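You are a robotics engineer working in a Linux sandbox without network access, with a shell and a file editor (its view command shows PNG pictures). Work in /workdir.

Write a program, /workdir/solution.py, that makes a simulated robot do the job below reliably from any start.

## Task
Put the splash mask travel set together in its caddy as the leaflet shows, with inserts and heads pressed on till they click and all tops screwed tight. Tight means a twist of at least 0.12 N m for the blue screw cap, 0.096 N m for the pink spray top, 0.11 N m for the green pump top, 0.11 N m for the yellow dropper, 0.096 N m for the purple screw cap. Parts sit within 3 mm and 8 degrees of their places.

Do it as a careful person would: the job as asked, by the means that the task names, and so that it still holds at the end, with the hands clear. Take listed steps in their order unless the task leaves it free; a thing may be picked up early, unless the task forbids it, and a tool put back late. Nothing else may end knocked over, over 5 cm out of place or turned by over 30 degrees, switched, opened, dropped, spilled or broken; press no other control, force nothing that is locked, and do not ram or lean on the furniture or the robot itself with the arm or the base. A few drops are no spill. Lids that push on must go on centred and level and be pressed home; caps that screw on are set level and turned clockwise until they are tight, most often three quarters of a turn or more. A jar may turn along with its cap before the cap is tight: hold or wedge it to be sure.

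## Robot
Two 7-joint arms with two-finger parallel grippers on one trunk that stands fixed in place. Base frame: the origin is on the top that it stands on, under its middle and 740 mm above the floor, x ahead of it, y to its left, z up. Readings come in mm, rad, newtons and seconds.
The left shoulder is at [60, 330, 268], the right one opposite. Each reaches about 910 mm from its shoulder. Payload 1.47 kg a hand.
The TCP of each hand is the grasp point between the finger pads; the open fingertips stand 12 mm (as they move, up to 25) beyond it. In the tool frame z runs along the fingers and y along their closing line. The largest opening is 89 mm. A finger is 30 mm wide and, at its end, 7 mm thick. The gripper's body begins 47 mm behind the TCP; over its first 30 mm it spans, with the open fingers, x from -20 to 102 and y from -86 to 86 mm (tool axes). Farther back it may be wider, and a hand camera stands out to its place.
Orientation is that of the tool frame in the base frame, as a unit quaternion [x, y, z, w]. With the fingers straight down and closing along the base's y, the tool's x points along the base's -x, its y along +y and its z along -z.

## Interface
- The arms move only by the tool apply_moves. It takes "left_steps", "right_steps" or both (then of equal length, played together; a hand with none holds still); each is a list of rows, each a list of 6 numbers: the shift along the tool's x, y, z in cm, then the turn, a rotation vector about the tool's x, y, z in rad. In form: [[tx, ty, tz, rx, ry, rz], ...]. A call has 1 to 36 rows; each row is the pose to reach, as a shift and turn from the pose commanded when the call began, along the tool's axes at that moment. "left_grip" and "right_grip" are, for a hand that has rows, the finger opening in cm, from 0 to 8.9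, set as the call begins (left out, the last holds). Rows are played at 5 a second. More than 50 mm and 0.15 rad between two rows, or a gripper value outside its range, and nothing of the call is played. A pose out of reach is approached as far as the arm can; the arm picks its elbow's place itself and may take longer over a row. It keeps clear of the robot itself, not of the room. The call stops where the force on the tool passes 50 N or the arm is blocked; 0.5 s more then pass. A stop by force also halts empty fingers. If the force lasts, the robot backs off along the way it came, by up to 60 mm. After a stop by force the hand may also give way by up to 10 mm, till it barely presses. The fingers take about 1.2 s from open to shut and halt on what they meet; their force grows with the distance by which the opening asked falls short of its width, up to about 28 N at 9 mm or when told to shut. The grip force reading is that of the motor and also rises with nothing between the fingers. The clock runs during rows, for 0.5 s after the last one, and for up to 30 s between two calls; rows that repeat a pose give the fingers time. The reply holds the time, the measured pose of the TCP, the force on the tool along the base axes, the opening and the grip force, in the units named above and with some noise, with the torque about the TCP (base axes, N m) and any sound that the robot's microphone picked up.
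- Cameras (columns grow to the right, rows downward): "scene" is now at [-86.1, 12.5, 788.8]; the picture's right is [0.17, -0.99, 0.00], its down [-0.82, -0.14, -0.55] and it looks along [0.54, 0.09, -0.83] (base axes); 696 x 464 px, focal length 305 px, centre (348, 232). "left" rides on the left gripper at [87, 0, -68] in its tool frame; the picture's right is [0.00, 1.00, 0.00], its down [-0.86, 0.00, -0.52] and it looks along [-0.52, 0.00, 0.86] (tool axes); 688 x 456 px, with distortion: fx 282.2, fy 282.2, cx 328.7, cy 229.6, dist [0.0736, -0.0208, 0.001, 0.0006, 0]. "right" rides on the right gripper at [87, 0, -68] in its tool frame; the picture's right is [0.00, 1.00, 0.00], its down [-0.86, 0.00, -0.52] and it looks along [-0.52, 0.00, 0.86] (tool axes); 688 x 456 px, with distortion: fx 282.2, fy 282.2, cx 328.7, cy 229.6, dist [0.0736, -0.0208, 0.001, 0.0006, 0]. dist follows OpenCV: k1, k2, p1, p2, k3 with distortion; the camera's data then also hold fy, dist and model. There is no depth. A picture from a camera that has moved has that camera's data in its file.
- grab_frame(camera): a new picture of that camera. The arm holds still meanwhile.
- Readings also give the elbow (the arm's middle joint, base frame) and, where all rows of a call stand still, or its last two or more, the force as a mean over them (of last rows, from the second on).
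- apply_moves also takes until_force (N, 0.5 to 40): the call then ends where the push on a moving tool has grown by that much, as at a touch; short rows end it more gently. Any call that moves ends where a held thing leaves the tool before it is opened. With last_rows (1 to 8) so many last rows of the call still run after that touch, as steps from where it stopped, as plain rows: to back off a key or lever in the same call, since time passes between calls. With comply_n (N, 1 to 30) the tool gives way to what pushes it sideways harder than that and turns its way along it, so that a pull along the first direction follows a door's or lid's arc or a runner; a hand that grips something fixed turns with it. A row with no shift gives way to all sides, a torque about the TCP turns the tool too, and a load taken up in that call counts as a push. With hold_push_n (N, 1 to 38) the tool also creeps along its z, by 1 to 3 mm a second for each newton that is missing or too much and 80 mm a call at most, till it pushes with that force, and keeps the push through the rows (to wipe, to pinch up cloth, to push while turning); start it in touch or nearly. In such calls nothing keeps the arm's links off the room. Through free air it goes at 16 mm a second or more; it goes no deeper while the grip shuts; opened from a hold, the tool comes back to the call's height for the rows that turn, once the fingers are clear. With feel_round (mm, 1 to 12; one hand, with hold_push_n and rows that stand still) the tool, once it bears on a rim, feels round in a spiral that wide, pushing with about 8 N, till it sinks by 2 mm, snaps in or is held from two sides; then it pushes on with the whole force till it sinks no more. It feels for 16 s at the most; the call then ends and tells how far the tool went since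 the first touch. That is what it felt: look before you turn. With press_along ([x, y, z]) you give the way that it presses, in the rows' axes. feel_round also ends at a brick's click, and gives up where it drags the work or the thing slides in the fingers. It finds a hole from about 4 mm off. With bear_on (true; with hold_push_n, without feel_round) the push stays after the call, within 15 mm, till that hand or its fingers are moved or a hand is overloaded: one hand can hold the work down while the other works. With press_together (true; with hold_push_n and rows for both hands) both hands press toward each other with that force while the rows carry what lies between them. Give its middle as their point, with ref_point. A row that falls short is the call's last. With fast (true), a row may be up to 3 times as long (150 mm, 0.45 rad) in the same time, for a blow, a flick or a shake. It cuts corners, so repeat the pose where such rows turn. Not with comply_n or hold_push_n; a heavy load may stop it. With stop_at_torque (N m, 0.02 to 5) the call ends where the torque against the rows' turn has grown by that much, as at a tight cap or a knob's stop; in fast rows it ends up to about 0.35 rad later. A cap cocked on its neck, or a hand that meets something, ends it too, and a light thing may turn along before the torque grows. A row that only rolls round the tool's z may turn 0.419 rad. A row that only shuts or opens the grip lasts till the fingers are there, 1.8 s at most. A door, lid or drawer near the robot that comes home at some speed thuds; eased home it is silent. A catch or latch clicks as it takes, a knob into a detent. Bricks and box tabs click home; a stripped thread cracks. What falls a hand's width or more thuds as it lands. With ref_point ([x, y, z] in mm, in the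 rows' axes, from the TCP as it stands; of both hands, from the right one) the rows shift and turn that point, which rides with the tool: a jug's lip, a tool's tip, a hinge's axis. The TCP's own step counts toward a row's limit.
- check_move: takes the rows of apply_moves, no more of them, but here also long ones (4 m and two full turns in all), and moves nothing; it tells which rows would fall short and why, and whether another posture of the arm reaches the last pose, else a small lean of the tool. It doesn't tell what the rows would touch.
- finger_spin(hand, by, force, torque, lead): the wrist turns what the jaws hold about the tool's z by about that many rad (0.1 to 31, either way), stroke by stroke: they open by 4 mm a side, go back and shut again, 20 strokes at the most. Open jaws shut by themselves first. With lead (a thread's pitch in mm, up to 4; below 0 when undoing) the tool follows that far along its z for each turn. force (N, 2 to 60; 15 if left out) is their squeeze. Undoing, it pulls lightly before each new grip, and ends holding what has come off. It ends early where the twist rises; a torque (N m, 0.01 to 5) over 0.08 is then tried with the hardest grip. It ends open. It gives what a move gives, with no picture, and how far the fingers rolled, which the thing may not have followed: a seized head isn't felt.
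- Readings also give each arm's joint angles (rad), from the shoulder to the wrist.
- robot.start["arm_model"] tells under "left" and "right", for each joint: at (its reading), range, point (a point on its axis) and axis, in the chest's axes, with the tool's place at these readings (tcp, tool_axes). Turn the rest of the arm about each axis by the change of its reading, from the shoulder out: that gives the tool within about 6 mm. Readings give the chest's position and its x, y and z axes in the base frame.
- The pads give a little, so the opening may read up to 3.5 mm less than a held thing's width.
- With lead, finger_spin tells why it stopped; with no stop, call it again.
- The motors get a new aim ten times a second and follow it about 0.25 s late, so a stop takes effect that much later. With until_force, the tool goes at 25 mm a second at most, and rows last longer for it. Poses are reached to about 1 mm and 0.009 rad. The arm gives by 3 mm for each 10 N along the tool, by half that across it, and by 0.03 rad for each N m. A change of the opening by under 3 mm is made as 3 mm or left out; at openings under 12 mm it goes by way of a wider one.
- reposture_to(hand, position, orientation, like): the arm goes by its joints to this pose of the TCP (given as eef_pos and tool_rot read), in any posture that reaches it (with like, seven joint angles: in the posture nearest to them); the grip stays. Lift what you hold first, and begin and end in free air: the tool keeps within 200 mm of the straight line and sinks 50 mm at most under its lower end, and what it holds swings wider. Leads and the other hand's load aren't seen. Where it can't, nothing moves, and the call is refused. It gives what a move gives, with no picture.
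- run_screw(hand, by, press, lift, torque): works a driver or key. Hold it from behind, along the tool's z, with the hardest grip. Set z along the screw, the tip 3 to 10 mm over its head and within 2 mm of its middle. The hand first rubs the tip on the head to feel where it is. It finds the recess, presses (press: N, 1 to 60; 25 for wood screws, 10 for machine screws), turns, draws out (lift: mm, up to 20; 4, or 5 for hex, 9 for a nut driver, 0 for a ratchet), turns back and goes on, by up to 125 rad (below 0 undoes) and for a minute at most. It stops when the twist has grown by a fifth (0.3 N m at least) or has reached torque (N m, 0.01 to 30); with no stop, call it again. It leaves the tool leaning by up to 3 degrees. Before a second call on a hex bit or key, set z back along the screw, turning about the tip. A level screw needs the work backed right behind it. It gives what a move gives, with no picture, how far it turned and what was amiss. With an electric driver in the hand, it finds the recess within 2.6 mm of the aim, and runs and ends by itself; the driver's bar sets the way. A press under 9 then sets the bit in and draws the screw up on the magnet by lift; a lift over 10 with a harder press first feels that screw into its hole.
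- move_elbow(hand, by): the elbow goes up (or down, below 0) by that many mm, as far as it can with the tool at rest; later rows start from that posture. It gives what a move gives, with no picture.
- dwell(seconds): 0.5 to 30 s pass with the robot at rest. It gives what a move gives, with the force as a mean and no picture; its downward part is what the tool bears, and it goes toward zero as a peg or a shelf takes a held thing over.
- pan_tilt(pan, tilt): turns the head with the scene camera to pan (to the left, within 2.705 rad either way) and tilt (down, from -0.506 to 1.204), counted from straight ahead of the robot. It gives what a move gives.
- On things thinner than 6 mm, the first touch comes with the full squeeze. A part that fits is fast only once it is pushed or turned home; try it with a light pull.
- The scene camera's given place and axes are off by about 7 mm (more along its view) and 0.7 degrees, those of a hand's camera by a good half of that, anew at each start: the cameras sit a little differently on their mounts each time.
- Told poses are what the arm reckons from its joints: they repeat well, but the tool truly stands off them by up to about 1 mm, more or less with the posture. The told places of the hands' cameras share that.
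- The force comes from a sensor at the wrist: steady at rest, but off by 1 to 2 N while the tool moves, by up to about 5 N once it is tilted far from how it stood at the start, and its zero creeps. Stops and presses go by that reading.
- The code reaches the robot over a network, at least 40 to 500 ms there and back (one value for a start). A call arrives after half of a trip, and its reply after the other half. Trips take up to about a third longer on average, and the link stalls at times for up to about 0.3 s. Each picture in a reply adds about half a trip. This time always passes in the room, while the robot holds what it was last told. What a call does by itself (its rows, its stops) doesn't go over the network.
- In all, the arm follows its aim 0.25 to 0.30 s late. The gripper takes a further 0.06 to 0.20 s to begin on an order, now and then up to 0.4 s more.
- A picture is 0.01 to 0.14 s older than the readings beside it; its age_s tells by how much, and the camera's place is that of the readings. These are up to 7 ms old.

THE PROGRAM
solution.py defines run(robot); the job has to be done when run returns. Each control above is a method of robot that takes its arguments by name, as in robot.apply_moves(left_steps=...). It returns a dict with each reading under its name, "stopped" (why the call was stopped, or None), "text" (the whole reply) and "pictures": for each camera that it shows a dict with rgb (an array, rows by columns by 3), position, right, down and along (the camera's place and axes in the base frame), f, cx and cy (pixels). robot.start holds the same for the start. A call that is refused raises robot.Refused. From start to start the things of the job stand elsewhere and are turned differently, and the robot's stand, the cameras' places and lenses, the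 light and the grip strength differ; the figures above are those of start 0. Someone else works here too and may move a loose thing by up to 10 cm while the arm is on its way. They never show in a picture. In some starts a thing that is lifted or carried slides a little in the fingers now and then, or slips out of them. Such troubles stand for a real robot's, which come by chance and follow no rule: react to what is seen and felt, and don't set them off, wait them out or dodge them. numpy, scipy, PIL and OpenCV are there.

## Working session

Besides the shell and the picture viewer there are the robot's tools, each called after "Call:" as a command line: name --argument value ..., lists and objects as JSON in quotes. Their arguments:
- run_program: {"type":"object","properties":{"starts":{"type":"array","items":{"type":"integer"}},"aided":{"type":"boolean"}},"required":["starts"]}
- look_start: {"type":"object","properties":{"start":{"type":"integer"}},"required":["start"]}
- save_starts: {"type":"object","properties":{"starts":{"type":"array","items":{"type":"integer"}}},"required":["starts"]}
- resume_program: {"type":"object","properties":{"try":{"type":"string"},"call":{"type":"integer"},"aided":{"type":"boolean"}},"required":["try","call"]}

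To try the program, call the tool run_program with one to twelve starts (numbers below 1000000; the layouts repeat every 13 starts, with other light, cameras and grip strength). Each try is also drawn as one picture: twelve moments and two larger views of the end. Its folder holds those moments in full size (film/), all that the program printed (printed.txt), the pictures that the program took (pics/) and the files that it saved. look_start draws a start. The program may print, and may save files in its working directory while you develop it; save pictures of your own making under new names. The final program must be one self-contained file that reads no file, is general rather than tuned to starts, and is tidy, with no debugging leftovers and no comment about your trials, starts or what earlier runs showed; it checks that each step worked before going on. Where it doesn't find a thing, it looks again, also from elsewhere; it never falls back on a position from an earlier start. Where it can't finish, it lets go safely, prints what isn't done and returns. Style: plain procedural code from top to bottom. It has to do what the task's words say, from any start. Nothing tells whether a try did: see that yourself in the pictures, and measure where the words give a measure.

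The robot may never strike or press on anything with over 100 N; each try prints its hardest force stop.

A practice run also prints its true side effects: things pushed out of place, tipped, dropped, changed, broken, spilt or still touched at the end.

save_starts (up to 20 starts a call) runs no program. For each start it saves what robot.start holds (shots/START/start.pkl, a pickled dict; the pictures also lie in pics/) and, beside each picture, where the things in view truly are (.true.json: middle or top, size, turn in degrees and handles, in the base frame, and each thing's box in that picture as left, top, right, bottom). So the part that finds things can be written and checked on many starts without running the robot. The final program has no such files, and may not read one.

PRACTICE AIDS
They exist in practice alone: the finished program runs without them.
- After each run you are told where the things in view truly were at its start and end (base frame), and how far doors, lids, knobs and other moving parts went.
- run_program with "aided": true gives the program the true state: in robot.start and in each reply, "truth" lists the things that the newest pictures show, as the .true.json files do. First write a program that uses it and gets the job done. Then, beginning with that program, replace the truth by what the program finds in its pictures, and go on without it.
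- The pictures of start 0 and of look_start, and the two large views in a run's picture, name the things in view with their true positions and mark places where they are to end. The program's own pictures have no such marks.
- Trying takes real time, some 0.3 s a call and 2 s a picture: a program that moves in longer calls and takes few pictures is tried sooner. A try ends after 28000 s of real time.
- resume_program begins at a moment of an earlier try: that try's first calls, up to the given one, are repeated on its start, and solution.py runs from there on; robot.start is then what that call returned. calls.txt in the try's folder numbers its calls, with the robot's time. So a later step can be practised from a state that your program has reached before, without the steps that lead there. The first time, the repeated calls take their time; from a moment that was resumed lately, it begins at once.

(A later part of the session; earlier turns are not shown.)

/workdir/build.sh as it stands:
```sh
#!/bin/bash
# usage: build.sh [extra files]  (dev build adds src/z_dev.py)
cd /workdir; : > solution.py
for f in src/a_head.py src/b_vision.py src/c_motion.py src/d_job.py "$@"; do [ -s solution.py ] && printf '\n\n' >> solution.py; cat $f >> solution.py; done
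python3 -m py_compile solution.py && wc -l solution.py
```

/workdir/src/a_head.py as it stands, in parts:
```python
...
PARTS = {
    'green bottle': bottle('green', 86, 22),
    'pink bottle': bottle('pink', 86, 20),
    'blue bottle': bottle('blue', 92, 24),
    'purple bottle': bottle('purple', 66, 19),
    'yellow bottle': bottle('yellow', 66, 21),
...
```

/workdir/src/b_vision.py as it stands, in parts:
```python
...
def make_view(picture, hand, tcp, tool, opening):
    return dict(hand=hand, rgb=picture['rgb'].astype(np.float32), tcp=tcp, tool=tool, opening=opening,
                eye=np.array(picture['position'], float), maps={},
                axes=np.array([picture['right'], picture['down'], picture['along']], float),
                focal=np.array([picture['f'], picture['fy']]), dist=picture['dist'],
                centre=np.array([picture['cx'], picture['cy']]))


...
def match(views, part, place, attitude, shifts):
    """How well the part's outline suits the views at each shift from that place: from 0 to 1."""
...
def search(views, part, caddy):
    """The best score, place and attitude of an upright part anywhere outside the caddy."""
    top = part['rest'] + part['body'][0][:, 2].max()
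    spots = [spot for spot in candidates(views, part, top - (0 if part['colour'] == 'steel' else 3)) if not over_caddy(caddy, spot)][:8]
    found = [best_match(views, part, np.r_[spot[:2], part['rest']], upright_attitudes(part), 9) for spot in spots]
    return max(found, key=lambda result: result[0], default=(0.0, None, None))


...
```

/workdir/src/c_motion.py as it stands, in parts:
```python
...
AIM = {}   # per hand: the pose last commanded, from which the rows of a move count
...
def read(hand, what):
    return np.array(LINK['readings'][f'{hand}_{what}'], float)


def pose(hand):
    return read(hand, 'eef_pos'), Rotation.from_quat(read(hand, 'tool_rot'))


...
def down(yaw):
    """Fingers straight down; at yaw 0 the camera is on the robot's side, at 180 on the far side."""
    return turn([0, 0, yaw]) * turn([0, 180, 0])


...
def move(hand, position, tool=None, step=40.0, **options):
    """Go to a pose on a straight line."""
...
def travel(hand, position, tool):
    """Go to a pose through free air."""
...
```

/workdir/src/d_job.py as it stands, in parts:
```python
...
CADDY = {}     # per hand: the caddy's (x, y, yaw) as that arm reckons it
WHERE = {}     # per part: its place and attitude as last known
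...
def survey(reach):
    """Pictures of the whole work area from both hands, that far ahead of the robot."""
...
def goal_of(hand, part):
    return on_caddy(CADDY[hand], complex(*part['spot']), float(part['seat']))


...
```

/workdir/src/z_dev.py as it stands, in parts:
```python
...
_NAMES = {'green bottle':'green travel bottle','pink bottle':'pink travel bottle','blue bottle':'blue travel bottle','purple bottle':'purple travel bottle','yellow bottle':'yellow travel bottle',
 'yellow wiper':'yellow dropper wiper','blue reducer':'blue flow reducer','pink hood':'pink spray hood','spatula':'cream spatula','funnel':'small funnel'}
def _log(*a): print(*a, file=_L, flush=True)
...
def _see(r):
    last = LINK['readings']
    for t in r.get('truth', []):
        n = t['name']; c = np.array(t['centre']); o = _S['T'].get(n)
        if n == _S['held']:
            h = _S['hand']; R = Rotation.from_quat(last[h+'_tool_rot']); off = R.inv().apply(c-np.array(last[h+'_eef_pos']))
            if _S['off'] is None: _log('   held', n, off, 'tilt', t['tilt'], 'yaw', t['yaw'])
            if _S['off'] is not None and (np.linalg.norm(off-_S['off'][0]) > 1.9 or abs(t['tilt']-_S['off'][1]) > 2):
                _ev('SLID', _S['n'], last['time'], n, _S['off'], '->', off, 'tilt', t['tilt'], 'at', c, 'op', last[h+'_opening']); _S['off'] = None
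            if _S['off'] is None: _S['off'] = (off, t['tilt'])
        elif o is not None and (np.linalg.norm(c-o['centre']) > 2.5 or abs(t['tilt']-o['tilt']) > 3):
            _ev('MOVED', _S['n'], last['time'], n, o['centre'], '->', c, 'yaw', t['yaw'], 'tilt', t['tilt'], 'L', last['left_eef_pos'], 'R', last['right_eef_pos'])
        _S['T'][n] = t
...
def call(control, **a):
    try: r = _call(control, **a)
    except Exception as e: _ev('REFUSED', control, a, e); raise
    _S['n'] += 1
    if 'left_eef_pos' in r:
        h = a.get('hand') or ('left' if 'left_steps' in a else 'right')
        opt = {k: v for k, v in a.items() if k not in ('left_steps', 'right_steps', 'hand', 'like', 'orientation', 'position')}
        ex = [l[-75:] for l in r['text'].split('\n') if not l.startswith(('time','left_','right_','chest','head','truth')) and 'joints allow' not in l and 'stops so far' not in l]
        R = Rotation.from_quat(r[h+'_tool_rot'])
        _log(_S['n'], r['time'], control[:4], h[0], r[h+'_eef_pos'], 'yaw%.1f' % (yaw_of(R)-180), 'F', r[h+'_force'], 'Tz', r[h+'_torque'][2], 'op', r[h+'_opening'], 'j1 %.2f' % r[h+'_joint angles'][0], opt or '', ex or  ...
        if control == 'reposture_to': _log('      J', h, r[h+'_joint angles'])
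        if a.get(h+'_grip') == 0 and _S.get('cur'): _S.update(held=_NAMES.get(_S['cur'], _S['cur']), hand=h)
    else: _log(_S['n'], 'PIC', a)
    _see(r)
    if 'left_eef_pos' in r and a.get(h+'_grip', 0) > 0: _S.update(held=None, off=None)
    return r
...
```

```bash
cd /workdir; cp -r src /tmp/src_013; cat > dev/ev.py <<'E'
import sys,re,glob
for d in sorted(glob.glob(f'/workdir/runs/{sys.argv[1]}_start*')):
    L=open(d+'/log.txt').read().split('\n'); print('##',d.split('/')[-1], 'minj1',min(float(m[1]) for l in L if (m:=re.search(r'j1 (\S+)',l))))
    cur=None; n={}; last=''
    for i,l in enumerate(L):
        if l.startswith('====='): cur=l[6:]
        if '> descend' in l: n[cur]=n.get(cur,0)+1
        if re.match(r'\d+ [\d.]+ ',l): last=l
        if l.startswith('EV'):
            if 'SLID' in l and 'hold_push' in last: continue
            print('  ',cur,'|',re.sub(r'array|\s+(?=\s)|\.0\b','',l)[3:150])
        elif re.search(r'leant|left the tool|blocked|thud|crack|Traceback|lower False|, None\)|False\)',l) and 'search' not in l: print('  ',cur,'|',l[:50],l[50:][-110:])
    print('   descends',{k:v for k,v in n.items() if v!=2})
E
python3 dev/ev.py 013 | cut -c1-200
```

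```text
## 013_start13 minj1 0.29
   green bottle | SLID 47 82.9 green travel bottle (([-0.4 , 0.53, 32. ]), 1) -> [-0.1 -0.16 35.5 ] tilt 0 at [ 503. -219. 181.] op 34
   pink bottle | SLID 68 111.7 pink travel bottle (([ 0.26, -0.26, 31.8 ]), 1) -> [ 0.54 -0.17 36.1 ] tilt 0 at [413. 27. 85.] op 34
   purple bottle | MOVED 96 147.4 purple travel bottle [383, -210, 41] -> [ 364. -210. 41.] yaw 94 tilt 0 L [399.4, 400.4, 279.8] R [383.1, -208.6, 107.4]
   purple bottle | MOVED 97 147.4 purple travel bottle [364, -210, 41] -> [ 326. -209. 41.] yaw 109 tilt 0 L [399.4, 400.4, 279.8] R [383.1, -208.6, 107.4]
   purple bottle |   > pick ('purple bottle', None) cpu0.2 
   purple bottle |   > pick ('purple bottle', None) cpu0.5 
   yellow bottle | SLID 151 211.7 yellow travel bottle (([ 0.72, 0. , 21.2 ]), 0) -> [ 0.2 -0.34 18.4 ] tilt 0 at [474. -34. 49.] op 34
   blue reducer | SLID 208 281.9 blue flow reducer (([ 0.15, -0.45, 25.8 ]), 4) -> [-0.2 -1.25 24.3 ] tilt 0 at [412. -34. 108.] op 31.3
   funnel | SLID 432 625.7 small funnel (([ 1.28, 0.1 , 38.7 ]), 1) -> [-0.58 0.78 39.2 ] tilt 0 at [474. 88. 45.] op 46.4
   descends {'yellow bottle': 4}
## 013_start14 minj1 0.36
   blue bottle | SLID 86 150.3 blue travel bottle (([-0.63, 0. , 34.4 ]), 0) -> [-0.95 0.35 38.6 ] tilt 0 at [ 411. -135. 184.] op 34
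   purple ball insert | SLID 143 229.1 purple ball insert (([ 0.53, -0.18, 23. ]), 4) -> [ 2.61 -0.4 23.31] tilt 4 at [474. -74. 153.] op 18
   purple ball insert | SLID 144 230.9 purple ball insert (([ 2.61, -0.4 , 23.31]), 4) -> [ 0.75 0.15 23. ] tilt 4 at [473. -74. 100.] op 18
   purple ball insert | SLID 148 236.7 purple ball insert (([ 0.75, 0.15, 23. ]), 4) -> [ 2.66 -0.46 21.01] tilt 0 at [475. -73. 85.] op 25.8
   green pump top | SLID 212 342.9 green pump top (([ 1.1 , 0.59, 34.6 ]), 0) -> [-0.91 0.3 34.5 ] tilt 0 at [412. -11. 83.] op 29.9
   pink spray top | SLID 235 384.7 pink spray top (([ 1.33, 0.06, 32.39]), 0) -> [-1.59 0.82 32.8 ] tilt 0 at [412. -73. 86.] op 36
   purple screw cap | MOVED 261 431.3 purple ball insert [473, -72, 85] -> [475. -74. 85.] yaw 57 tilt 0 L [473.5, -73.3, 110.2] R [400.4, -398.8, 280.1]
   purple screw cap | SLID 264 437.6 purple screw cap (([ 1. , -0.6, 21.6]), 1) -> [-1.43 0.87 21.9 ] tilt 0 at [474. -73. 87.] op 34.7
   blue screw cap | SLID 321 544 blue screw cap (([ 1.94, -0.26, 19.7 ]), 0) -> [-0.21 0.6 19.3 ] tilt 0 at [ 411. -135. 110.] op 40.5
   spatula | SLID 390 649 cream spatula (([ 1.09, 0.11, 45.2 ]), 0) -> [ 1.63 1.89 44.5 ] tilt 3 at [443. 29. 60.] op 11.9
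   descends {}
## 013_start15 minj1 0.29
   yellow wiper | SLID 167 273.2 yellow dropper wiper (([-1.2 , -0.14, 26.9 ]), 0) -> [-0.56 -1.3 25.3 ] tilt 0 at [474. -34. 82.] op 28.1
   green pump top | SLID 213 353.8 green pump top (([-0.6 , 0.83, 33.2 ]), 1) -> [-1.32 -1.25 32.88] tilt 0 at [412. 90. 84.] op 29.9
   pink spray top | SLID 233 386.4 pink spray top (([-0.74, -0.1 , 31.7 ]), 0) -> [ 0.03 1.74 31.5 ] tilt 0 at [414. 27. 186.] op 28.1
   pink spray top | SLID 241 401.6 pink spray top (([ 0.03, 1.74, 31.5 ]), 0) -> [-0.58 -0.68 31.9 ] tilt 0 at [413. 27. 87.] op 28.1
   pink spray top | SLID 248 418.7 pink spray top (([-0.25, 0.78, 31.4 ]), 0) -> [-1.23 -0.99 30.99] tilt 0 at [412. 28. 86.] op 28.1
   purple screw cap | SLID 266 450.2 purple screw cap (([-1.05, -1.3 , 22.1 ]), 0) -> [-0.88 0.76 22.4 ] tilt 1 at [475. 26. 163.] op 26.9
   purple screw cap | SLID 271 459.2 purple screw cap (([-0.88, 0.76, 22.4 ]), 1) -> [-0.92 -1.4 22.2 ] tilt 0 at [475. 27. 88.] op 26.9
   purple screw cap | SLID 273 463.8 purple screw cap (([-0.92, -1.4 , 22.2 ]), 0) -> [-1.27 0.86 22.49] tilt 1 at [475. 27. 87.] op 26.9
   purple screw cap | SLID 278 475.6 purple screw cap (([ 0.37, 0.98, 22.7 ]), 0) -> [ 0.44 -1.22 22.5 ] tilt 0 at [475. 27. 86.] op 26.9
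   purple screw cap | SLID 280 479.6 purple screw cap (([ 0.44, -1.22, 22.5 ]), 0) -> [-0.7 0.27 23. ] tilt 0 at [474. 27. 85.] op 26.9
   yellow dropper | SLID 297 507.1 yellow dropper (([-0.41, -0.64, 25.6 ]), 0) -> [ 0.82 0.87 25.2 ] tilt 0 at [475. -35. 192.] op 28.8
   yellow dropper | SLID 300 515.9 yellow dropper (([ 0.82, 0.87, 25.2 ]), 0) -> [-0.15 -1.07 24.9 ] tilt 0 at [475. -36. 81.] op 28.8
   yellow dropper | SLID 301 519.4 yellow dropper (([-0.15, -1.07, 24.9 ]), 0) -> [-1.19 0.79 26.1 ] tilt 0 at [475. -36. 79.] op 28.8
   yellow dropper | SLID 307 531.7 yellow dropper (([ 1.02, 1.4 , 24.8 ]), 0) -> [ 0.7 -1.41 24.99] tilt 0 at [475. -35. 79.] op 28.8
   blue screw cap | SLID 336 585.2 blue screw cap (([ 0.24, 1.24, 19.4 ]), 0) -> [ 0.3 -1.15 19.6 ] tilt 0 at [413. -35. 109.] op 32
   pink hood | SLID 381 651.4 pink spray hood (([-1.2, -0.5, 19.1]), 1) -> [-0.33 -0.1 17.2 ] tilt 0 at [412. 27. 120.] op 31.3
   spatula | SLID 393 672.3 cream spatula (([ 0.24, 0.45, 44.5 ]), 0) -> [ 1.7 -1.08 44.3 ] tilt 0 at [445. 131. 191.] op 3.9
   spatula | SLID 403 685.5 cream spatula (([ 1.7 , -1.08, 44.3 ]), 0) -> [-0.6 -0.69 44.4 ] tilt 1 at [443. 132. 60.] op 12
   descends {'green pump top': 3, 'pink spray top': 3, 'spatula': 3}
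## 013_start16 minj1 0.29
   blue bottle | SLID 85 127.7 blue travel bottle (([ 0.2 , 0.24, 34.3 ]), 0) -> [-0.1 0.45 38.5 ] tilt 0 at [412. -36. 184.] op 33.8
   purple ball insert | SLID 146 204.3 purple ball insert (([-0.35, -0.2 , 22.6 ]), 5) -> [-0.03 -0.26 22. ] tilt 2 at [474. 28. 85.] op 17.9
   yellow wiper | SLID 166 228.8 yellow dropper wiper (([ 0.07, -0.33, 22.3 ]), 1) -> [ 0.44 0.18 20.4 ] tilt 0 at [474. -34. 82.] op 28.5
   blue reducer | SLID 184 249.9 blue flow reducer (([ 0.6, -0.8, 24.7]), 0) -> [ 0.85 0.95 23.4 ] tilt 0 at [412. -35. 108.] op 31.2
   green pump top | SLID 201 280.9 green pump top (([ 0.94, -0.56, 33.8 ]), 1) -> [-0.34 1.06 33.2 ] tilt 0 at [413. 90. 84.] op 29.6
   green pump top | SLID 203 282.8 green pump top (([-0.34, 1.06, 33.2 ]), 0) -> [-0.48 -0.9 33.3 ] tilt 0 at [412. 89. 84.] op 38
   green pump top | SLID 207 291.9 green pump top (([-0.1 , 1.22, 33.11]), 0) -> [-0.16 -1.11 33.39] tilt 0 at [412. 90. 83.] op 29.6
   pink spray top | MOVED 228 322.4 pink travel bottle [412, 26, 59] -> [413. 27. 65.] yaw 90 tilt 1 L [412.1, 27.4, 126.9] R [400, -399.8, 279.4]
   pink spray top | MOVED 229 323.4 pink travel bottle [413, 27, 65] -> [413. 28. 59.] yaw 90 tilt 1 L [412.1, 27.7, 120.5] R [400, -399.8, 279.4]
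   pink spray top | SLID 232 330.8 pink spray top (([ 0.86, -0.36, 32.1 ]), 0) -> [-0.95 0.67 32.7 ] tilt 0 at [413. 28. 86.] op 28.1
   pink spray top | SLID 237 340.9 pink spray top (([-0.25, 1.09, 32.6 ]), 0) -> [ 0.03 -1.11 32.19] tilt 1 at [412. 28. 86.] op 28.1
   pink spray top | SLID 239 344.5 pink spray top (([ 0.03, -1.11, 32.19]), 1) -> [-1.92 -0.55 32.19] tilt 1 at [413. 29. 85.] op 28.1
   purple screw cap | SLID 255 367.6 purple screw cap (([ 0.94, -1. , 21.6 ]), 0) -> [ 1.22 1.2 22.5 ] tilt 0 at [474. 29. 162.] op 27
   purple screw cap | SLID 259 374.3 purple screw cap (([ 1.22, 1.2 , 22.5 ]), 0) -> [ 0.79 -0.91 21.9 ] tilt 0 at [475. 27. 88.] op 27
   purple screw cap | SLID 260 377.6 purple screw cap (([ 0.79, -0.91, 21.9 ]), 0) -> [-1. 0.68 22. ] tilt 0 at [475. 27. 87.] op 27
   purple screw cap | SLID 266 389.7 purple screw cap (([ 0.36, 0.69, 21.5 ]), 0) -> [ 0.22 -1.26 21.8 ] tilt 0 at [474. 28. 86.] op 27
   purple screw cap | SLID 270 395.6 purple screw cap (([ 0.22, -1.26, 21.8 ]), 0) -> [-1.21 -0.08 21.2 ] tilt 1 at [474. 28. 86.] op 27
   yellow dropper | SLID 284 416 yellow dropper (([ 2.28, -0.55, 25.59]), 0) -> [ 1.93 1.32 24.99] tilt 0 at [473. -32. 192.] op 28.9
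   yellow dropper | MOVED 288 423.7 yellow dropper wiper [474, -32, 83] -> [475. -36. 82.] yaw 89 tilt 2 L [473, -35.3, 105.7] R [400, -399.7, 279.4]
   yellow dropper | SLID 288 423.7 yellow dropper (([ 1.93, 1.32, 24.99]), 0) -> [ 1.81 -0.79 24.71] tilt 2 at [475. -36. 81.] op 28.9
   yellow dropper | MOVED 289 427 yellow dropper wiper [475, -36, 82] -> [473. -34. 82.] yaw 88 tilt 1 L [473.9, -35.1, 104.4] R [400, -399.7, 279.4]
   yellow dropper | SLID 289 427 yellow dropper (([ 1.81, -0.79, 24.71]), 2) -> [ 1.1 1.06 24.39] tilt 1 at [473. -34. 80.] op 28.9
   yellow dropper | SLID 291 429.1 yellow dropper (([ 1.1 , 1.06, 24.39]), 1) -> [-1. 0.33 24.2 ] tilt 0 at [474. -34. 80.] op 37.2
   yellow dropper | SLID 295 437.9 yellow dropper (([-0.51, 1.19, 25.3 ]), 0) -> [-0.63 -0.89 24.5 ] tilt 1 at [473. -34. 79.] op 28.9
   yellow dropper | SLID 299 443.7 yellow dropper (([-0.63, -0.89, 24.5 ]), 1) -> [-2.36 -0.32 25.3 ] tilt 2 at [475. -33. 78.] op 28.9
   yellow dropper | SLID 301 446.6 yellow dropper (([-2.36, -0.32, 25.3 ]), 2) -> [-0.41 -0.63 25.2 ] tilt 0 at [474. -35. 78.] op 37.2
   blue screw cap | SLID 313 464.8 blue screw cap (([ 0.96, -1. , 19.5 ]), 0) -> [ 0.05 0.67 20.1 ] tilt 0 at [412. -34. 159.] op 31.9
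   blue screw cap | SLID 324 485.7 blue screw cap (([-0.28, 1.38, 19.5 ]), 0) -> [-0.32 -0.72 19.99] tilt 0 at [412. -34. 109.] op 31.9
   pink hood | SLID 370 542.8 pink spray hood (([ 0.18, -0.26, 19.6 ]), 1) -> [ 1.1 1.44 17.6 ] tilt 0 at [413. 27. 120.] op 31.2
   descends {}
## 013_start17 minj1 0.29
   purple ball insert | SLID 146 216 purple ball insert (([-1.23, 0.36, 22.7 ]), 5) -> [-0.52 1.74 21.2 ] tilt 0 at [474. 27. 85.] op 26
   yellow wiper | SLID 157 228.6 yellow dropper wiper (([ 0.36, 0.85, 26.9 ]), 0) -> [ 1.11 0.45 26.29] tilt 3 at [405. 275. 150.] op 19.9
   green pump top | SLID 196 282 green pump top (([ 1.51, 1.06, 33.6 ]), 1) -> [ 0.74 -0.65 34. ] tilt 0 at [412. 91. 151.] op 30
   green pump top | SLID 205 305.6 green pump top (([-0.14, -0.69, 33.4 ]), 0) -> [-0.17 1.38 33.51] tilt 0 at [412. 89. 83.] op 30
   pink spray top | SLID 224 335.7 pink spray top (([-1.3 , 1.13, 32.2 ]), 0) -> [-0.72 -1.13 32.4 ] tilt 0 at [412. 27. 186.] op 27.9
   pink spray top | SLID 235 359.5 pink spray top (([-0.96, -1.43, 31.6 ]), 0) -> [-0.1 1.27 31.51] tilt 0 at [412. 27. 85.] op 27.9
   purple screw cap | SLID 254 387.5 purple screw cap (([ 0.39, 0.8 , 22. ]), 1) -> [ 1.09 -1.82 22.6 ] tilt 1 at [472. 29. 162.] op 26.8
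   purple screw cap | SLID 258 395.1 purple screw cap (([ 1.09, -1.82, 22.6 ]), 1) -> [ 1.43 1.49 22.31] tilt 0 at [475. 26. 88.] op 26.8
   purple screw cap | SLID 259 398.4 purple screw cap (([ 1.43, 1.49, 22.31]), 0) -> [ 1.51 -0.98 22.2 ] tilt 1 at [474. 27. 87.] op 26.8
   purple screw cap | SLID 265 410 purple screw cap (([-0.71, -1.39, 22.7 ]), 0) -> [ 0.21 1.55 22.5 ] tilt 0 at [474. 27. 86.] op 26.8
   yellow dropper | SLID 283 439.5 yellow dropper (([ 2.01, 0.87, 25.5 ]), 0) -> [ 1.27 -0.97 25.39] tilt 0 at [473. -32. 191.] op 28.9
   yellow dropper | MOVED 286 444.2 yellow dropper wiper [475, -35, 82] -> [473. -33. 82.] yaw 90 tilt 2 L [474.6, -33.3, 107] R [399.7, -399.3, 279.4]
   yellow dropper | MOVED 287 447.9 yellow dropper wiper [473, -33, 82] -> [475. -36. 82.] yaw 89 tilt 1 L [474.9, -33.9, 105.6] R [399.7, -399.3, 279.4]
   yellow dropper | SLID 287 447.9 yellow dropper (([ 1.27, -0.97, 25.39]), 0) -> [ 1.33 1.46 24.61] tilt 1 at [475. -36. 81.] op 28.9
   yellow dropper | MOVED 288 451.2 yellow dropper wiper [475, -36, 82] -> [473. -34. 82.] yaw 88 tilt 1 L [475.1, -33.7, 104.5] R [399.7, -399.3, 279.4]
   yellow dropper | SLID 288 451.2 yellow dropper (([ 1.33, 1.46, 24.61]), 1) -> [ 2.02 -0.56 24.5 ] tilt 2 at [473. -34. 80.] op 28.9
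   yellow dropper | SLID 290 453.2 yellow dropper (([ 2.02, -0.56, 24.5 ]), 2) -> [ 0.64 -3.01 24.4 ] tilt 0 at [473. -35. 80.] op 36.9
   yellow dropper | SLID 294 462.5 yellow dropper (([-2.1 , -1.33, 24.19]), 0) -> [-1.2 1.34 24.6 ] tilt 0 at [473. -34. 79.] op 28.9
   yellow dropper | SLID 299 469.5 yellow dropper (([-1.2 , 1.34, 24.6 ]), 0) -> [ 0.77 -0.01 25. ] tilt 1 at [474. -35. 78.] op 28.9
   blue screw cap | SLID 313 491.4 blue screw cap (([-0.1, 1.6, 19.7]), 0) -> [ 0.2 -1. 19.3] tilt 0 at [412. -34. 160.] op 31.9
   blue screw cap | SLID 317 499.5 blue screw cap (([ 0.2, -1. , 19.3]), 0) -> [ 0.2 1.11 19.7 ] tilt 0 at [413. -35. 111.] op 31.9
   blue screw cap | SLID 318 502.9 blue screw cap (([ 0.2 , 1.11, 19.7 ]), 0) -> [ 1.75 -0.94 19.6 ] tilt 0 at [412. -35. 110.] op 31.9
   blue screw cap | SLID 324 515.5 blue screw cap (([-1.17, -1.29, 19.61]), 0) -> [-0.95 0.78 19.7 ] tilt 1 at [412. -34. 109.] op 31.9
   blue screw cap | SLID 331 524.6 blue screw cap (([-0.95, 0.78, 19.7 ]), 1) -> [ 1.06 0.04 19.8 ] tilt 0 at [412. -35. 108.] op 31.9
   pink hood | SLID 371 574.3 pink spray hood (([ 0.13, 1.3 , 19. ]), 0) -> [-0.67 0.27 17.4 ] tilt 0 at [412. 28. 120.] op 31.2
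   spatula | SLID 383 591.8 cream spatula (([ 2.88, 0.31, 45.1 ]), 0) -> [ 0.5 0.62 44.9 ] tilt 0 at [444. 131. 191.] op 4
   funnel | SLID 408 624.6 small funnel (([ 1.68, 1.78, 38.59]), 1) -> [-0.36 1.12 38.1 ] tilt 0 at [474. 89. 45.] op 46
   descends {}
## 013_start18 minj1 -0.74
   purple ball insert | SLID 154 267.3 purple ball insert (([-1.53, 0.82, 22.69]), 4) -> [-0.95 1.64 21.09] tilt 0 at [474. 28. 85.] op 25.9
   yellow wiper | SLID 173 294.8 yellow dropper wiper (([-2.34, 1.5 , 23.19]), 1) -> [-1.06 2.76 20.71] tilt 0 at [474. -35. 82.] op 28.3
   blue reducer | SLID 192 325.9 blue flow reducer (([-1.74, 0.71, 23. ]), 1) -> [-1.29 2.5 21.1 ] tilt 0 at [412. -35. 108.] op 31.2
   green pump top | SLID 207 353.8 green pump top (([ 1.1 , 0.54, 33.7 ]), 0) -> [-0.39 -0.67 34.8 ] tilt 1 at [413. 90. 86.] op 30
   green pump top | SLID 208 357.8 green pump top (([-0.39, -0.67, 34.8 ]), 1) -> [ 0.23 1.2 34.31] tilt 0 at [413. 89. 85.] op 30
   green pump top | SLID 209 361.3 green pump top (([ 0.23, 1.2 , 34.31]), 0) -> [ 0.68 -1. 34.11] tilt 0 at [413. 89. 84.] op 30
   green pump top | SLID 215 374.2 green pump top (([-1.03, -1.58, 34.3 ]), 0) -> [-0.49 1.32 34.6 ] tilt 0 at [412. 90. 83.] op 30
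   green pump top | SLID 217 378.3 green pump top (([-0.49, 1.32, 34.6 ]), 0) -> [ 1.41 0.28 33.6 ] tilt 1 at [412. 90. 83.] op 30
   pink spray top | SLID 233 406.3 pink spray top (([-0.3 , 0.63, 32.6 ]), 0) -> [-1.65 -0.8 33.41] tilt 0 at [413. 27. 185.] op 28.1
   pink spray top | SLID 237 415.4 pink spray top (([-1.65, -0.8 , 33.41]), 0) -> [ 0.15 1.47 33. ] tilt 0 at [413. 27. 87.] op 28.1
   pink spray top | SLID 238 419 pink spray top (([ 0.15, 1.47, 33. ]), 0) -> [ 0.49 -1.26 33.11] tilt 0 at [413. 27. 86.] op 28.1
   pink spray top | SLID 244 432.6 pink spray top (([-1.3 , -0.71, 33.5 ]), 0) -> [-0.46 1.74 33.6 ] tilt 0 at [412. 28. 85.] op 28.1
   pink spray top | SLID 246 436.8 pink spray top (([-0.46, 1.74, 33.6 ]), 0) -> [ 0.59 -0.15 34. ] tilt 1 at [413. 28. 84.] op 28.1
   purple screw cap | SLID 263 466.1 purple screw cap (([-0.55, 1.74, 21.6 ]), 0) -> [-1.02 -1.01 21.8 ] tilt 0 at [475. 28. 163.] op 26.9
   purple screw cap | SLID 267 473.9 purple screw cap (([-1.02, -1.01, 21.8 ]), 0) -> [-0.21 1.27 22.1 ] tilt 0 at [475. 28. 88.] op 26.9
   purple screw cap | SLID 268 477.5 purple screw cap (([-0.21, 1.27, 22.1 ]), 0) -> [ 0.09 -1.93 21.91] tilt 0 at [475. 27. 87.] op 26.9
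   purple screw cap | SLID 274 491.5 purple screw cap (([-1.48, -0.97, 21.9 ]), 0) -> [-0.37 1.98 21.8 ] tilt 1 at [474. 28. 86.] op 26.9
   purple screw cap | SLID 276 495.6 purple screw cap (([-0.37, 1.98, 21.8 ]), 1) -> [ 0.95 0.26 21.3 ] tilt 1 at [474. 28. 86.] op 26.9
   yellow dropper | SLID 292 524.1 yellow dropper (([ 1.77, 0.39, 26.1 ]), 1) -> [ 0.01 -1.5 25.9 ] tilt 1 at [474. -33. 191.] op 28.8
   yellow dropper | SLID 296 533.4 yellow dropper (([ 0.01, -1.5 , 25.9 ]), 1) -> [ 0.48 1.54 25.6 ] tilt 1 at [475. -35. 81.] op 28.8
   yellow dropper | SLID 297 537 yellow dropper (([ 0.48, 1.54, 25.6 ]), 1) -> [ 1.88 -1.43 26.4 ] tilt 1 at [474. -35. 79.] op 28.8
   yellow dropper | SLID 303 549.9 yellow dropper (([-1.46, -1.25, 25.8 ]), 0) -> [-0.45 2.07 25.5 ] tilt 1 at [474. -34. 79.] op 28.8
   yellow dropper | SLID 305 554 yellow dropper (([-0.45, 2.07, 25.5 ]), 1) -> [ 1.54 0.25 25.91] tilt 1 at [474. -34. 78.] op 28.8
   blue screw cap | SLID 323 584.5 blue screw cap (([-0.46, 1.06, 19.5 ]), 0) -> [-1.38 -1.22 19.4 ] tilt 0 at [412. -34. 160.] op 31.9
   blue screw cap | SLID 327 593.2 blue screw cap (([-1.38, -1.22, 19.4 ]), 0) -> [ 0.32 1.46 19.9 ] tilt 0 at [413. -35. 111.] op 31.9
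   blue screw cap | SLID 328 596.7 blue screw cap (([ 0.32, 1.46, 19.9 ]), 0) -> [ 0.17 -1.56 19.6 ] tilt 0 at [413. -35. 110.] op 31.9
   blue screw cap | SLID 334 610.2 blue screw cap (([-0.97, -0.7 , 19.9 ]), 0) -> [-0.68 1.95 19.89] tilt 0 at [412. -34. 109.] op 31.9
   blue screw cap | SLID 335 611.9 blue screw cap (([-0.68, 1.95, 19.89]), 0) -> [ 1.21 0.76 19.61] tilt 1 at [413. -34. 109.] op 31.9
   spatula | SLID 392 701.9 cream spatula (([ 1.81, -0.44, 45.1 ]), 0) -> [ 0.21 0.91 45.5 ] tilt 0 at [444. 132. 190.] op 4.1
   spatula | SLID 401 714.7 cream spatula (([ 0.21, 0.91, 45.5 ]), 0) -> [-2.69 3.08 45.08] tilt 1 at [442. 132. 60.] op 12
   funnel | SLID 419 742.9 small funnel (([-0.2, 0.5, 38.1]), 1) -> [-1.27 2.48 37.99] tilt 0 at [474. 89. 45.] op 46.1
   descends {'purple bottle': 3, 'spatula': 3}
## 013_start19 minj1 -0.7
   green bottle | 48 92.5 appl r [501.9, -219.8, 214.3] yaw-180.1 F  , -0.3] Tz 0.0 op 0.0 j1 0.72  ['): the held thing left the tool; the commanded pose is now the measured one']
   green bottle | SLID 48 92.5 green travel bottle (([ 0.66, 0.53, 31.6 ]), 0) -> [ 2.1 -0.15 163.3 ] tilt 0 at [ 504. -219. 51.] op 0
   green bottle |   > pick ('green bottle', None) cpu0.2 
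   green bottle | SLID 49 93.9 green travel bottle (([ 2.1 , -0.15, 163.3 ]), 0) -> [ 88.9 -0.45 116. ] tilt 0 at [ 504. -219. 51.] op 0
   blue bottle | SLID 95 160.2 blue travel bottle (([ 1.1 , 0.21, 35. ]), 0) -> [ 1.2 -0.69 42.4 ] tilt 1 at [ 503. -150. 180.] op 34
   yellow wiper | SLID 178 278.1 yellow dropper wiper (([-1.05, -0.55, 26.5 ]), 0) -> [ 0.55 -0.05 25.4 ] tilt 0 at [475. -36. 82.] op 28.1
   green pump top | SLID 212 328.1 green pump top (([-0.29, -0.21, 34.5 ]), 1) -> [ 0.57 0.55 34.7 ] tilt 4 at [413. 89. 93.] op 30
   green pump top | SLID 215 331.6 green pump top (([ 0.57, 0.55, 34.7 ]), 4) -> [-0.11 -0.07 34.9 ] tilt 1 at [413. 89. 86.] op 30
   blue screw cap | SLID 337 554.3 blue screw cap (([-1. , -0.48, 20.5 ]), 1) -> [-0.48 0.17 20.6 ] tilt 4 at [413. -36. 128.] op 32
   blue screw cap | SLID 340 558.2 blue screw cap (([-0.48, 0.17, 20.6 ]), 4) -> [-1.04 -0.14 20.9 ] tilt 1 at [413. -36. 112.] op 32
   descends {'green bottle': 3, 'green pump top': 3, 'blue screw cap': 3}
## 013_start20 minj1 0.35
   pink bottle | SLID 66 121.9 pink travel bottle (([ 0.1, -0. , 32.1]), 0) -> [-0.3 0.4 36.5] tilt 2 at [ 382. -380. 180.] op 34
   pink bottle | SLID 67 123.8 pink travel bottle (([-0.3, 0.4, 36.5]), 2) -> [ 0.14 -0.4 40.7 ] tilt 1 at [412. -72. 176.] op 34
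   pink bottle | SLID 70 127.6 pink travel bottle (([ 0.14, -0.4 , 40.7 ]), 1) -> [ 0.22 0.3 45.4 ] tilt 1 at [413. -74. 59.] op 34
   pink bottle |   > lower False cpu0.2 
   pink bottle | SLID 131 201.3 pink travel bottle (([ 0.22, 0.3 , 45.4 ]), 1) -> [-1.23 -0.6 43.41] tilt 3 at [ 382. -380. 52.] op 34
   pink bottle |   > lower False cpu0.2 
   pink bottle | SLID 189 269.7 pink travel bottle (([-1.23, -0.6 , 43.41]), 3) -> [-3.21 -0.4 44.61] tilt 0 at [ 381. -378. 51.] op 42.3
   pink bottle |   > fit_part ('pink bottle', False) cpu0.5 
   purple ball insert |   > pick ('purple ball insert', None) cpu0.4 
   purple ball insert | SLID 294 417.9 purple ball insert (([-0.08, 0.56, 22.7 ]), 3) -> [ 1.32 1.04 21.1 ] tilt 0 at [474. -74. 85.] op 26
   blue reducer | SLID 331 469.6 blue flow reducer (([ 1.11, 0.36, 26.8 ]), 0) -> [ 1.35 1.14 23.7 ] tilt 0 at [ 412. -136. 108.] op 31.3
   green pump top | SLID 350 506.2 green pump top (([ 1.07, -0.37, 33.4 ]), 0) -> [-1.27 0.35 33.7 ] tilt 0 at [412. -11. 84.] op 38.1
   pink spray top | MOVED 377 558.6 pink travel bottle [411, -72, 59] -> [413. -74. 59.] yaw 90 tilt 0 L [411.6, -72.7, 119.2] R [400, -399.6, 280.1]
   pink spray top | SLID 380 564.6 pink spray top (([ 2. , 0.66, 32. ]), 0) -> [-1.61 0.78 32.3 ] tilt 0 at [412. -73. 86.] op 36
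   blue screw cap | SLID 469 727.9 blue screw cap (([ 1.46, 0.64, 19.8 ]), 0) -> [-0.27 -0.45 20.2 ] tilt 0 at [ 411. -135. 110.] op 40
   white pump head | SLID 492 765.5 white pump head (([ 8.24, 0.13, 21.18]), 0) -> [ 8.35 -1.77 20.78] tilt 0 at [515. 292. 155.] op 17.7
   pink hood | 514 794.1 repo l [472.9, 35.6, 188.0] yaw-180.0 F  op 0.0 j1 1.05  ['heard: thud', '): the held thing left the tool; the commanded pose is now the measured one']
   pink hood | SLID 514 794.1 pink spray hood (([ 1.2 , -0.26, 18.9 ]), 0) -> [ 99.77 -15.74 167.57] tilt 90 at [572. 51. 20.] op 0
   pink hood |   > fit_part ('pink hood', False) cpu0.0 
   pink hood | 515 795.8 repo l [418.6, 230.6, 175.2] yaw-179.9 F  [-0.3, 0.1, 0.2] Tz -0.01 op 0.0 j1 0.75  ['heard: thud, thud']
   pink hood | SLID 515 795.8 pink spray hood (([ 99.77, -15.74, 167.57]), 90) -> [375.59 216.98 897.79] tilt 96 at [ 800. 9. -719.] op 0
   pink hood | SLID 516 797.8 pink spray hood (([375.59, 216.98, 897.79]), 96) -> [704.44 220.4 906.17] tilt 90 at [1128. 10. -728.] op 58.5
   pink hood | MOVED 517 797.8 pink spray hood [1128, 10, -728] -> [1159. 10. -728.] yaw 1 tilt 90 L [419.5, 230.8, 174.9] R [400.3, -399.3, 279.8]
   pink hood | MOVED 518 799.5 pink spray hood [1159, 10, -728] -> [1255. 13. -728.] yaw 1 tilt 90 L [419.3, 230.5, 230.2] R [400.3, -399.3, 279.8]
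   pink hood | MOVED 519 800.7 pink spray hood [1255, 13, -728] -> [1275. 13. -728.] yaw -179 tilt 90 L [416.2, 160, 230] R [400.4, -399, 279.8]
   pink hood |   > pick ('pink hood', None) cpu1.4 
   descends {'pink bottle': 33, 'pink hood': 1}
```

```bash
cd /workdir && awk '/===== white pump/,/515 795/' runs/013_start20/log.txt | grep -v "off aim\|choose" | cut -c1-165 | sed -n '3,60p' | grep -vE "PIC|descend"; for s in 18 19; do grep -B2 -A1 -E "j1 -0" runs/013_start$s/log.txt | head -5 | cut -c1-150; done; grep -h "nozzle_turn" runs/013*/log.txt | cut -c1-24 | tr '\n' ' '
```

```text
      J left [0.752, -0.361, -0.621, 2.51, -0.253, 0.942, 0.311]
484 755.6 appl l [419.2, 290.8, 171.1] yaw-180.1 F [-0.1, -0.1, 0.4] Tz 0.01 op 54.1 j1 0.75 {'left_grip': 5.4} 
  > match 0.61 [507.5 290.5   8. ] [0. 0. 0.]
  > refine (array([507.03, 289.94,   8.  ]), array([0.  , 0.  , 0.42]), 'true', ([515.0, 290.0, 17.0], 90.0, 0)) cpu0.0
486 757.7 repo l [507.3, 290.4, 170.9] yaw-179.4 F [-0.3, -0.1, 0.3] Tz 0.0 op 54.1 j1 0.80  
      J left [0.801, 0.002, -0.716, 2.211, 0.005, 0.932, 0.093]
487 759.1 appl l [507.6, 289.9, 59.1] yaw-179.4 F [-0.3, -0.1, 0.3] Tz -0.01 op 32.0 j1 0.72 {'left_grip': 3.2} 
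  > match 0.48 [507.03 289.94   8.  ] [0.   0.   0.42]
  > refine (array([507.  , 290.07,   8.  ]), array([0.  , 0.  , 0.14]), 'true', ([515.0, 290.0, 17.0], 90.0, 0)) cpu0.0
489 760.6 appl l [506.8, 290.2, 53.5] yaw-179.9 F [-0.3, 0.1, 0.5] Tz 0.0 op 32.0 j1 0.71  
490 762.2 appl l [506.9, 290.2, 38.2] yaw-179.9 F [-0.2, -0.2, 0.2] Tz 0.0 op 32.0 j1 0.69 {'until_force': 8} 
491 763.8 appl l [506.8, 290.2, 38.2] yaw-179.9 F [-0.2, -0.3, 0.1] Tz 0.0 op 18.0 j1 0.69 {'left_grip': 0.0} 
   held white pump head [ 8.24  0.13 21.18] tilt 0 yaw 91.0
492 765.5 appl l [506.7, 290.3, 175.8] yaw-179.9 F [-0.1, -0.1, 0.1] Tz -0.01 op 17.7 j1 0.76  
EV SLID 492 765.5 white pump head (array([ 8.24,  0.13, 21.18]), 0) -> [ 8.35 -1.77 20.78] tilt 0 at [515. 292. 155.] op 17.7
  > pick ('white pump head', np.float64(180.01564954342757)) cpu0.2
  > refine (array([506.7 , 290.3 , 145.59]), array([0.  , 0.  , 2.37]), 'true', ([515.0, 292.0, 155.0], 100.0, 0)) cpu0.0
  > nozzle_turn 2.2 cpu0.0
494 768.5 repo l [411.8, -8.9, 176.7] yaw-182.2 F [-0.2, 0.0, 0.3] Tz -0.01 op 17.7 j1 1.05  
      J left [1.047, 0.124, -0.29, 2.051, 0.042, 0.976, 0.696]
  > fit_caddy ((array([441.62, -59.79,  -0.09]), np.float64(0.6608695652173913)), array([-2.75,  3.21,  6.07,  0.02, -0.01, -0.51, -0.06,  0.02])) cpu0.0
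496 770.9 appl l [410.8, -11.3, 161.4] yaw-182.2 F [-0.1, -0.2, 0.2] Tz 0.0 op 17.7 j1 1.04  
497 772.5 appl l [411.4, -11.3, 145.5] yaw-182.1 F [-0.7, 0.3, 4.2] Tz -0.01 op 17.7 j1 1.12 {'until_force': 8} 
  > lower True cpu0.0
498 774.4 appl l [412.2, -12.1, 144.3] yaw-181.9 F [-2.6, 2.2, 14.2] Tz 0.05 op 17.7 j1 1.12 {'hold_push_n': 15} ['heard: snap']
499 775.4 appl l [411.3, -10.9, 144.5] yaw-182.1 F [0.3, -0.3, 2.2] Tz 0.0 op 17.7 j1 1.12  
500 776.8 appl l [410.7, -10.6, 142.6] yaw-182.2 F [-0.2, 0.0, 0.1] Tz 0.0 op 26.0 j1 1.11 {'left_grip': 2.6} 
501 777.8 appl l [410.8, -10.9, 162.4] yaw-182.2 F [-0.2, 0.0, -0.1] Tz 0.0 op 26.0 j1 1.11  
  > match 0.33 [410.71 -10.84 114.  ] [0.   0.   0.02]
  > refine (array([410.13, -10.55, 114.  ]), array([0.  , 0.  , 8.18]), 'true', ([418.0, -10.0, 123.0], 99.0, 0)) cpu0.0
  > fit_part ('white pump head', True) cpu0.2
===== pink hood
503 779.4 appl l [410.4, -10.4, 166.5] yaw-182.2 F [-0.2, -0.1, 0.3] Tz 0.0 op 26.0 j1 1.11  
504 780.9 repo l [418.6, 230.8, 174.8] yaw-180.1 F [-0.2, 0.3, 0.1] Tz 0.0 op 26.0 j1 0.76  
      J left [0.761, -0.291, -0.475, 2.47, -0.159, 0.939, 0.396]
505 782.6 appl l [419.0, 230.6, 175.0] yaw-180.1 F [-0.1, -0.2, 0.2] Tz 0.0 op 58.8 j1 0.76 {'left_grip': 5.88} 
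  > match 0.83 [506.  230.5   8. ] [0. 0. 0.]
  > refine (array([506.98, 229.82,   8.  ]), array([0., 0., 0.]), 'true', ([508.0, 230.0, 21.0], 90.0, 0)) cpu0.0
507 784.5 repo l [508.0, 229.7, 174.8] yaw-179.8 F [0.0, 0.0, 0.3] Tz -0.01 op 58.8 j1 0.75  
      J left [0.754, 0.035, -0.539, 2.166, 0.023, 0.953, 0.206]
508 785.9 appl l [507.3, 229.9, 67.6] yaw-179.9 F [0.0, 0.1, 0.2] Tz 0.01 op 36.7 j1 0.70 {'left_grip': 3.6799999999999997} 
  > match 0.55 [506.98 229.82   8.  ] [0. 0. 0.]
  > refine (array([506.47, 230.22,   8.  ]), array([0., 0., 0.]), 'true', ([508.0, 230.0, 21.0], 90.0, 0)) cpu0.0
510 787.5 appl l [506.1, 229.7, 61.9] yaw-179.9 F [0.1, 0.0, 0.2] Tz 0.0 op 36.7 j1 0.70  
511 789.4 appl l [506.7, 229.6, 39.6] yaw-179.9 F [-0.1, -0.2, 0.4] Tz 0.0 op 36.7 j1 0.68 {'until_force': 8} 
512 791.0 appl l [506.8, 229.7, 39.9] yaw-179.9 F [-0.3, -0.1, 0.2] Tz -0.01 op 22.8 j1 0.68 {'left_grip': 0.0} 
   held pink spray hood [ 1.2  -0.26 18.9 ] tilt 0 yaw 90.0
513 792.6 appl l [505.6, 230.4, 181.8] yaw-179.9 F [-0.3, -0.2, 0.3] Tz 0.0 op 22.8 j1 0.72  
2 5.2 repo l [400.0, 400.3, 280.2] yaw-180.0 F [0.0, 0.1, 0.0] Tz 0.01 op 88.8 j1 0.74  
      J left [0.744, -0.644, -0.742, 2.293, -0.424, 1.375, 0.201]
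3 6.3 appl r [665.1, -330.6, 216.1] yaw-0.1 F [0.0, -0.1, 0.0] Tz 0.0 op 88.8 j1 -0.74 {'right_grip': 8.9} 
4 7.5 appl r [665.1, -330.2, 239.6] yaw0.0 F [0.1, -0.1, -0.3] Tz 0.01 op 88.8 j1 -0.72  
5 12.0 repo r [400.0, -399.9, 279.9] yaw-179.9 F [0.2, 0.1, 0.1] Tz 0.01 op 88.8 j1 0.75  
2 5.2 repo l [399.8, 399.8, 280.1] yaw-180.0 F [-0.1, 0.1, -0.1] Tz 0.0 op 88.8 j1 0.73  
      J left [0.733, -0.642, -0.735, 2.297, -0.419, 1.37, 0.195]
3 6.3 appl r [665.1, -330.2, 216.0] yaw-0.1 F [-0.1, -0.3, 0.3] Tz 0.0 op 88.8 j1 -0.70 {'right_grip': 8.9} 
4 7.3 appl r [664.7, -329.5, 239.4] yaw-0.1 F [-0.5, 0.0, 0.2] Tz 0.0 op 88.8 j1 -0.69  
5 11.7 repo r [399.5, -400.0, 280.0] yaw-180.1 F [0.1, 0.1, 0.4] Tz 0.01 op 88.8 j1 0.74  
  > nozzle_turn -5.3 cpu   > nozzle_turn -0.7 cpu   > nozzle_turn 2.0 cpu0   > nozzle_turn 6.6 cpu0   > nozzle_turn 4.4 cpu0   > nozzle_turn 2.9 cpu0   > nozzle_turn -2.6 cpu   > nozzle_turn 2.2 cpu0 
```

```bash
cd /workdir && python3 - <<'E'
s=open('src/z_dev.py').read()
s=s.replace("(np.linalg.norm(off-_S['off'][0]) > 1.9 or abs(t['tilt']-_S['off'][1]) > 2)","(np.linalg.norm((off-_S['off'][0])*[.6,.6,1]) > 3.2 or abs(t['tilt']-_S['off'][1]) > 5)")
s=s.replace("(np.linalg.norm(c-o['centre']) > 2.5 or","(np.linalg.norm(c-o['centre']) > 4.5 or")
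s=s.replace("if 'left_eef_pos' in r and a.get(h+'_grip', 0) > 0:","if 'left_eef_pos' in r and (a.get(h+'_grip', 0) > 0 or 'left the tool' in r['text']):")
open('src/z_dev.py','w').write(s)
E
cat > dev/x_drop.py <<'E'
import pickle as _pk
_R = {}; _TR = []
_look = look
def look(hand):
    r = call('grab_frame', camera=hand); _TR.append((_S['n'], hand, float(read(hand, 'opening')), r.get('truth'))); _pk.dump(_TR, open('truth.pkl', 'wb'))
    return make_view(r['pictures'][hand], hand, *pose(hand), float(read(hand, 'opening')))
_fp = fit_part
def fit_part(hand, name, yaw):
    if 'rng' not in _R:
        _R['rng'] = np.random.default_rng(int(abs(CADDY['left'][0])*1e4) % 10000)
    rng = _R['rng']; part = PARTS[name]
    if 'bottle' in name and rng.random() > 0.3: return _fp(hand, name, yaw)
    a = AIM[hand][0].copy(); b = np.r_[goal_of(hand, part)[:2], a[2]]; f = rng.uniform(0, 1); d = (b-a)/np.linalg.norm(b-a)
    p = a + (b-a)*f - d*20
    travel(hand, p, AIM[hand][1]); move(hand, p + d*min(80, np.linalg.norm(b-p)), opening=part['width']+14)
    call('dwell', seconds=2.5); travel(hand, np.r_[p[0]-20, p[1], 300.], down(180)); look(hand)
    t = _S['T'].get(_NAMES.get(name, name)); _log('DROP', name, 'f%.2f' % f, 'at', (p+d*20)[:2].round(), '->', t)
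    WHERE.pop(name); return True
_run2 = run
def run(robot):
    _run2(robot)
    for r in (400., 540.): survey(r)
    for n, t in _S['T'].items(): _log('END', n, t['centre'], 'tilt', t['tilt'], 'yaw', t['yaw'])
E
./build.sh src/z_dev.py dev/x_drop.py
```

```text
985 solution.py
```

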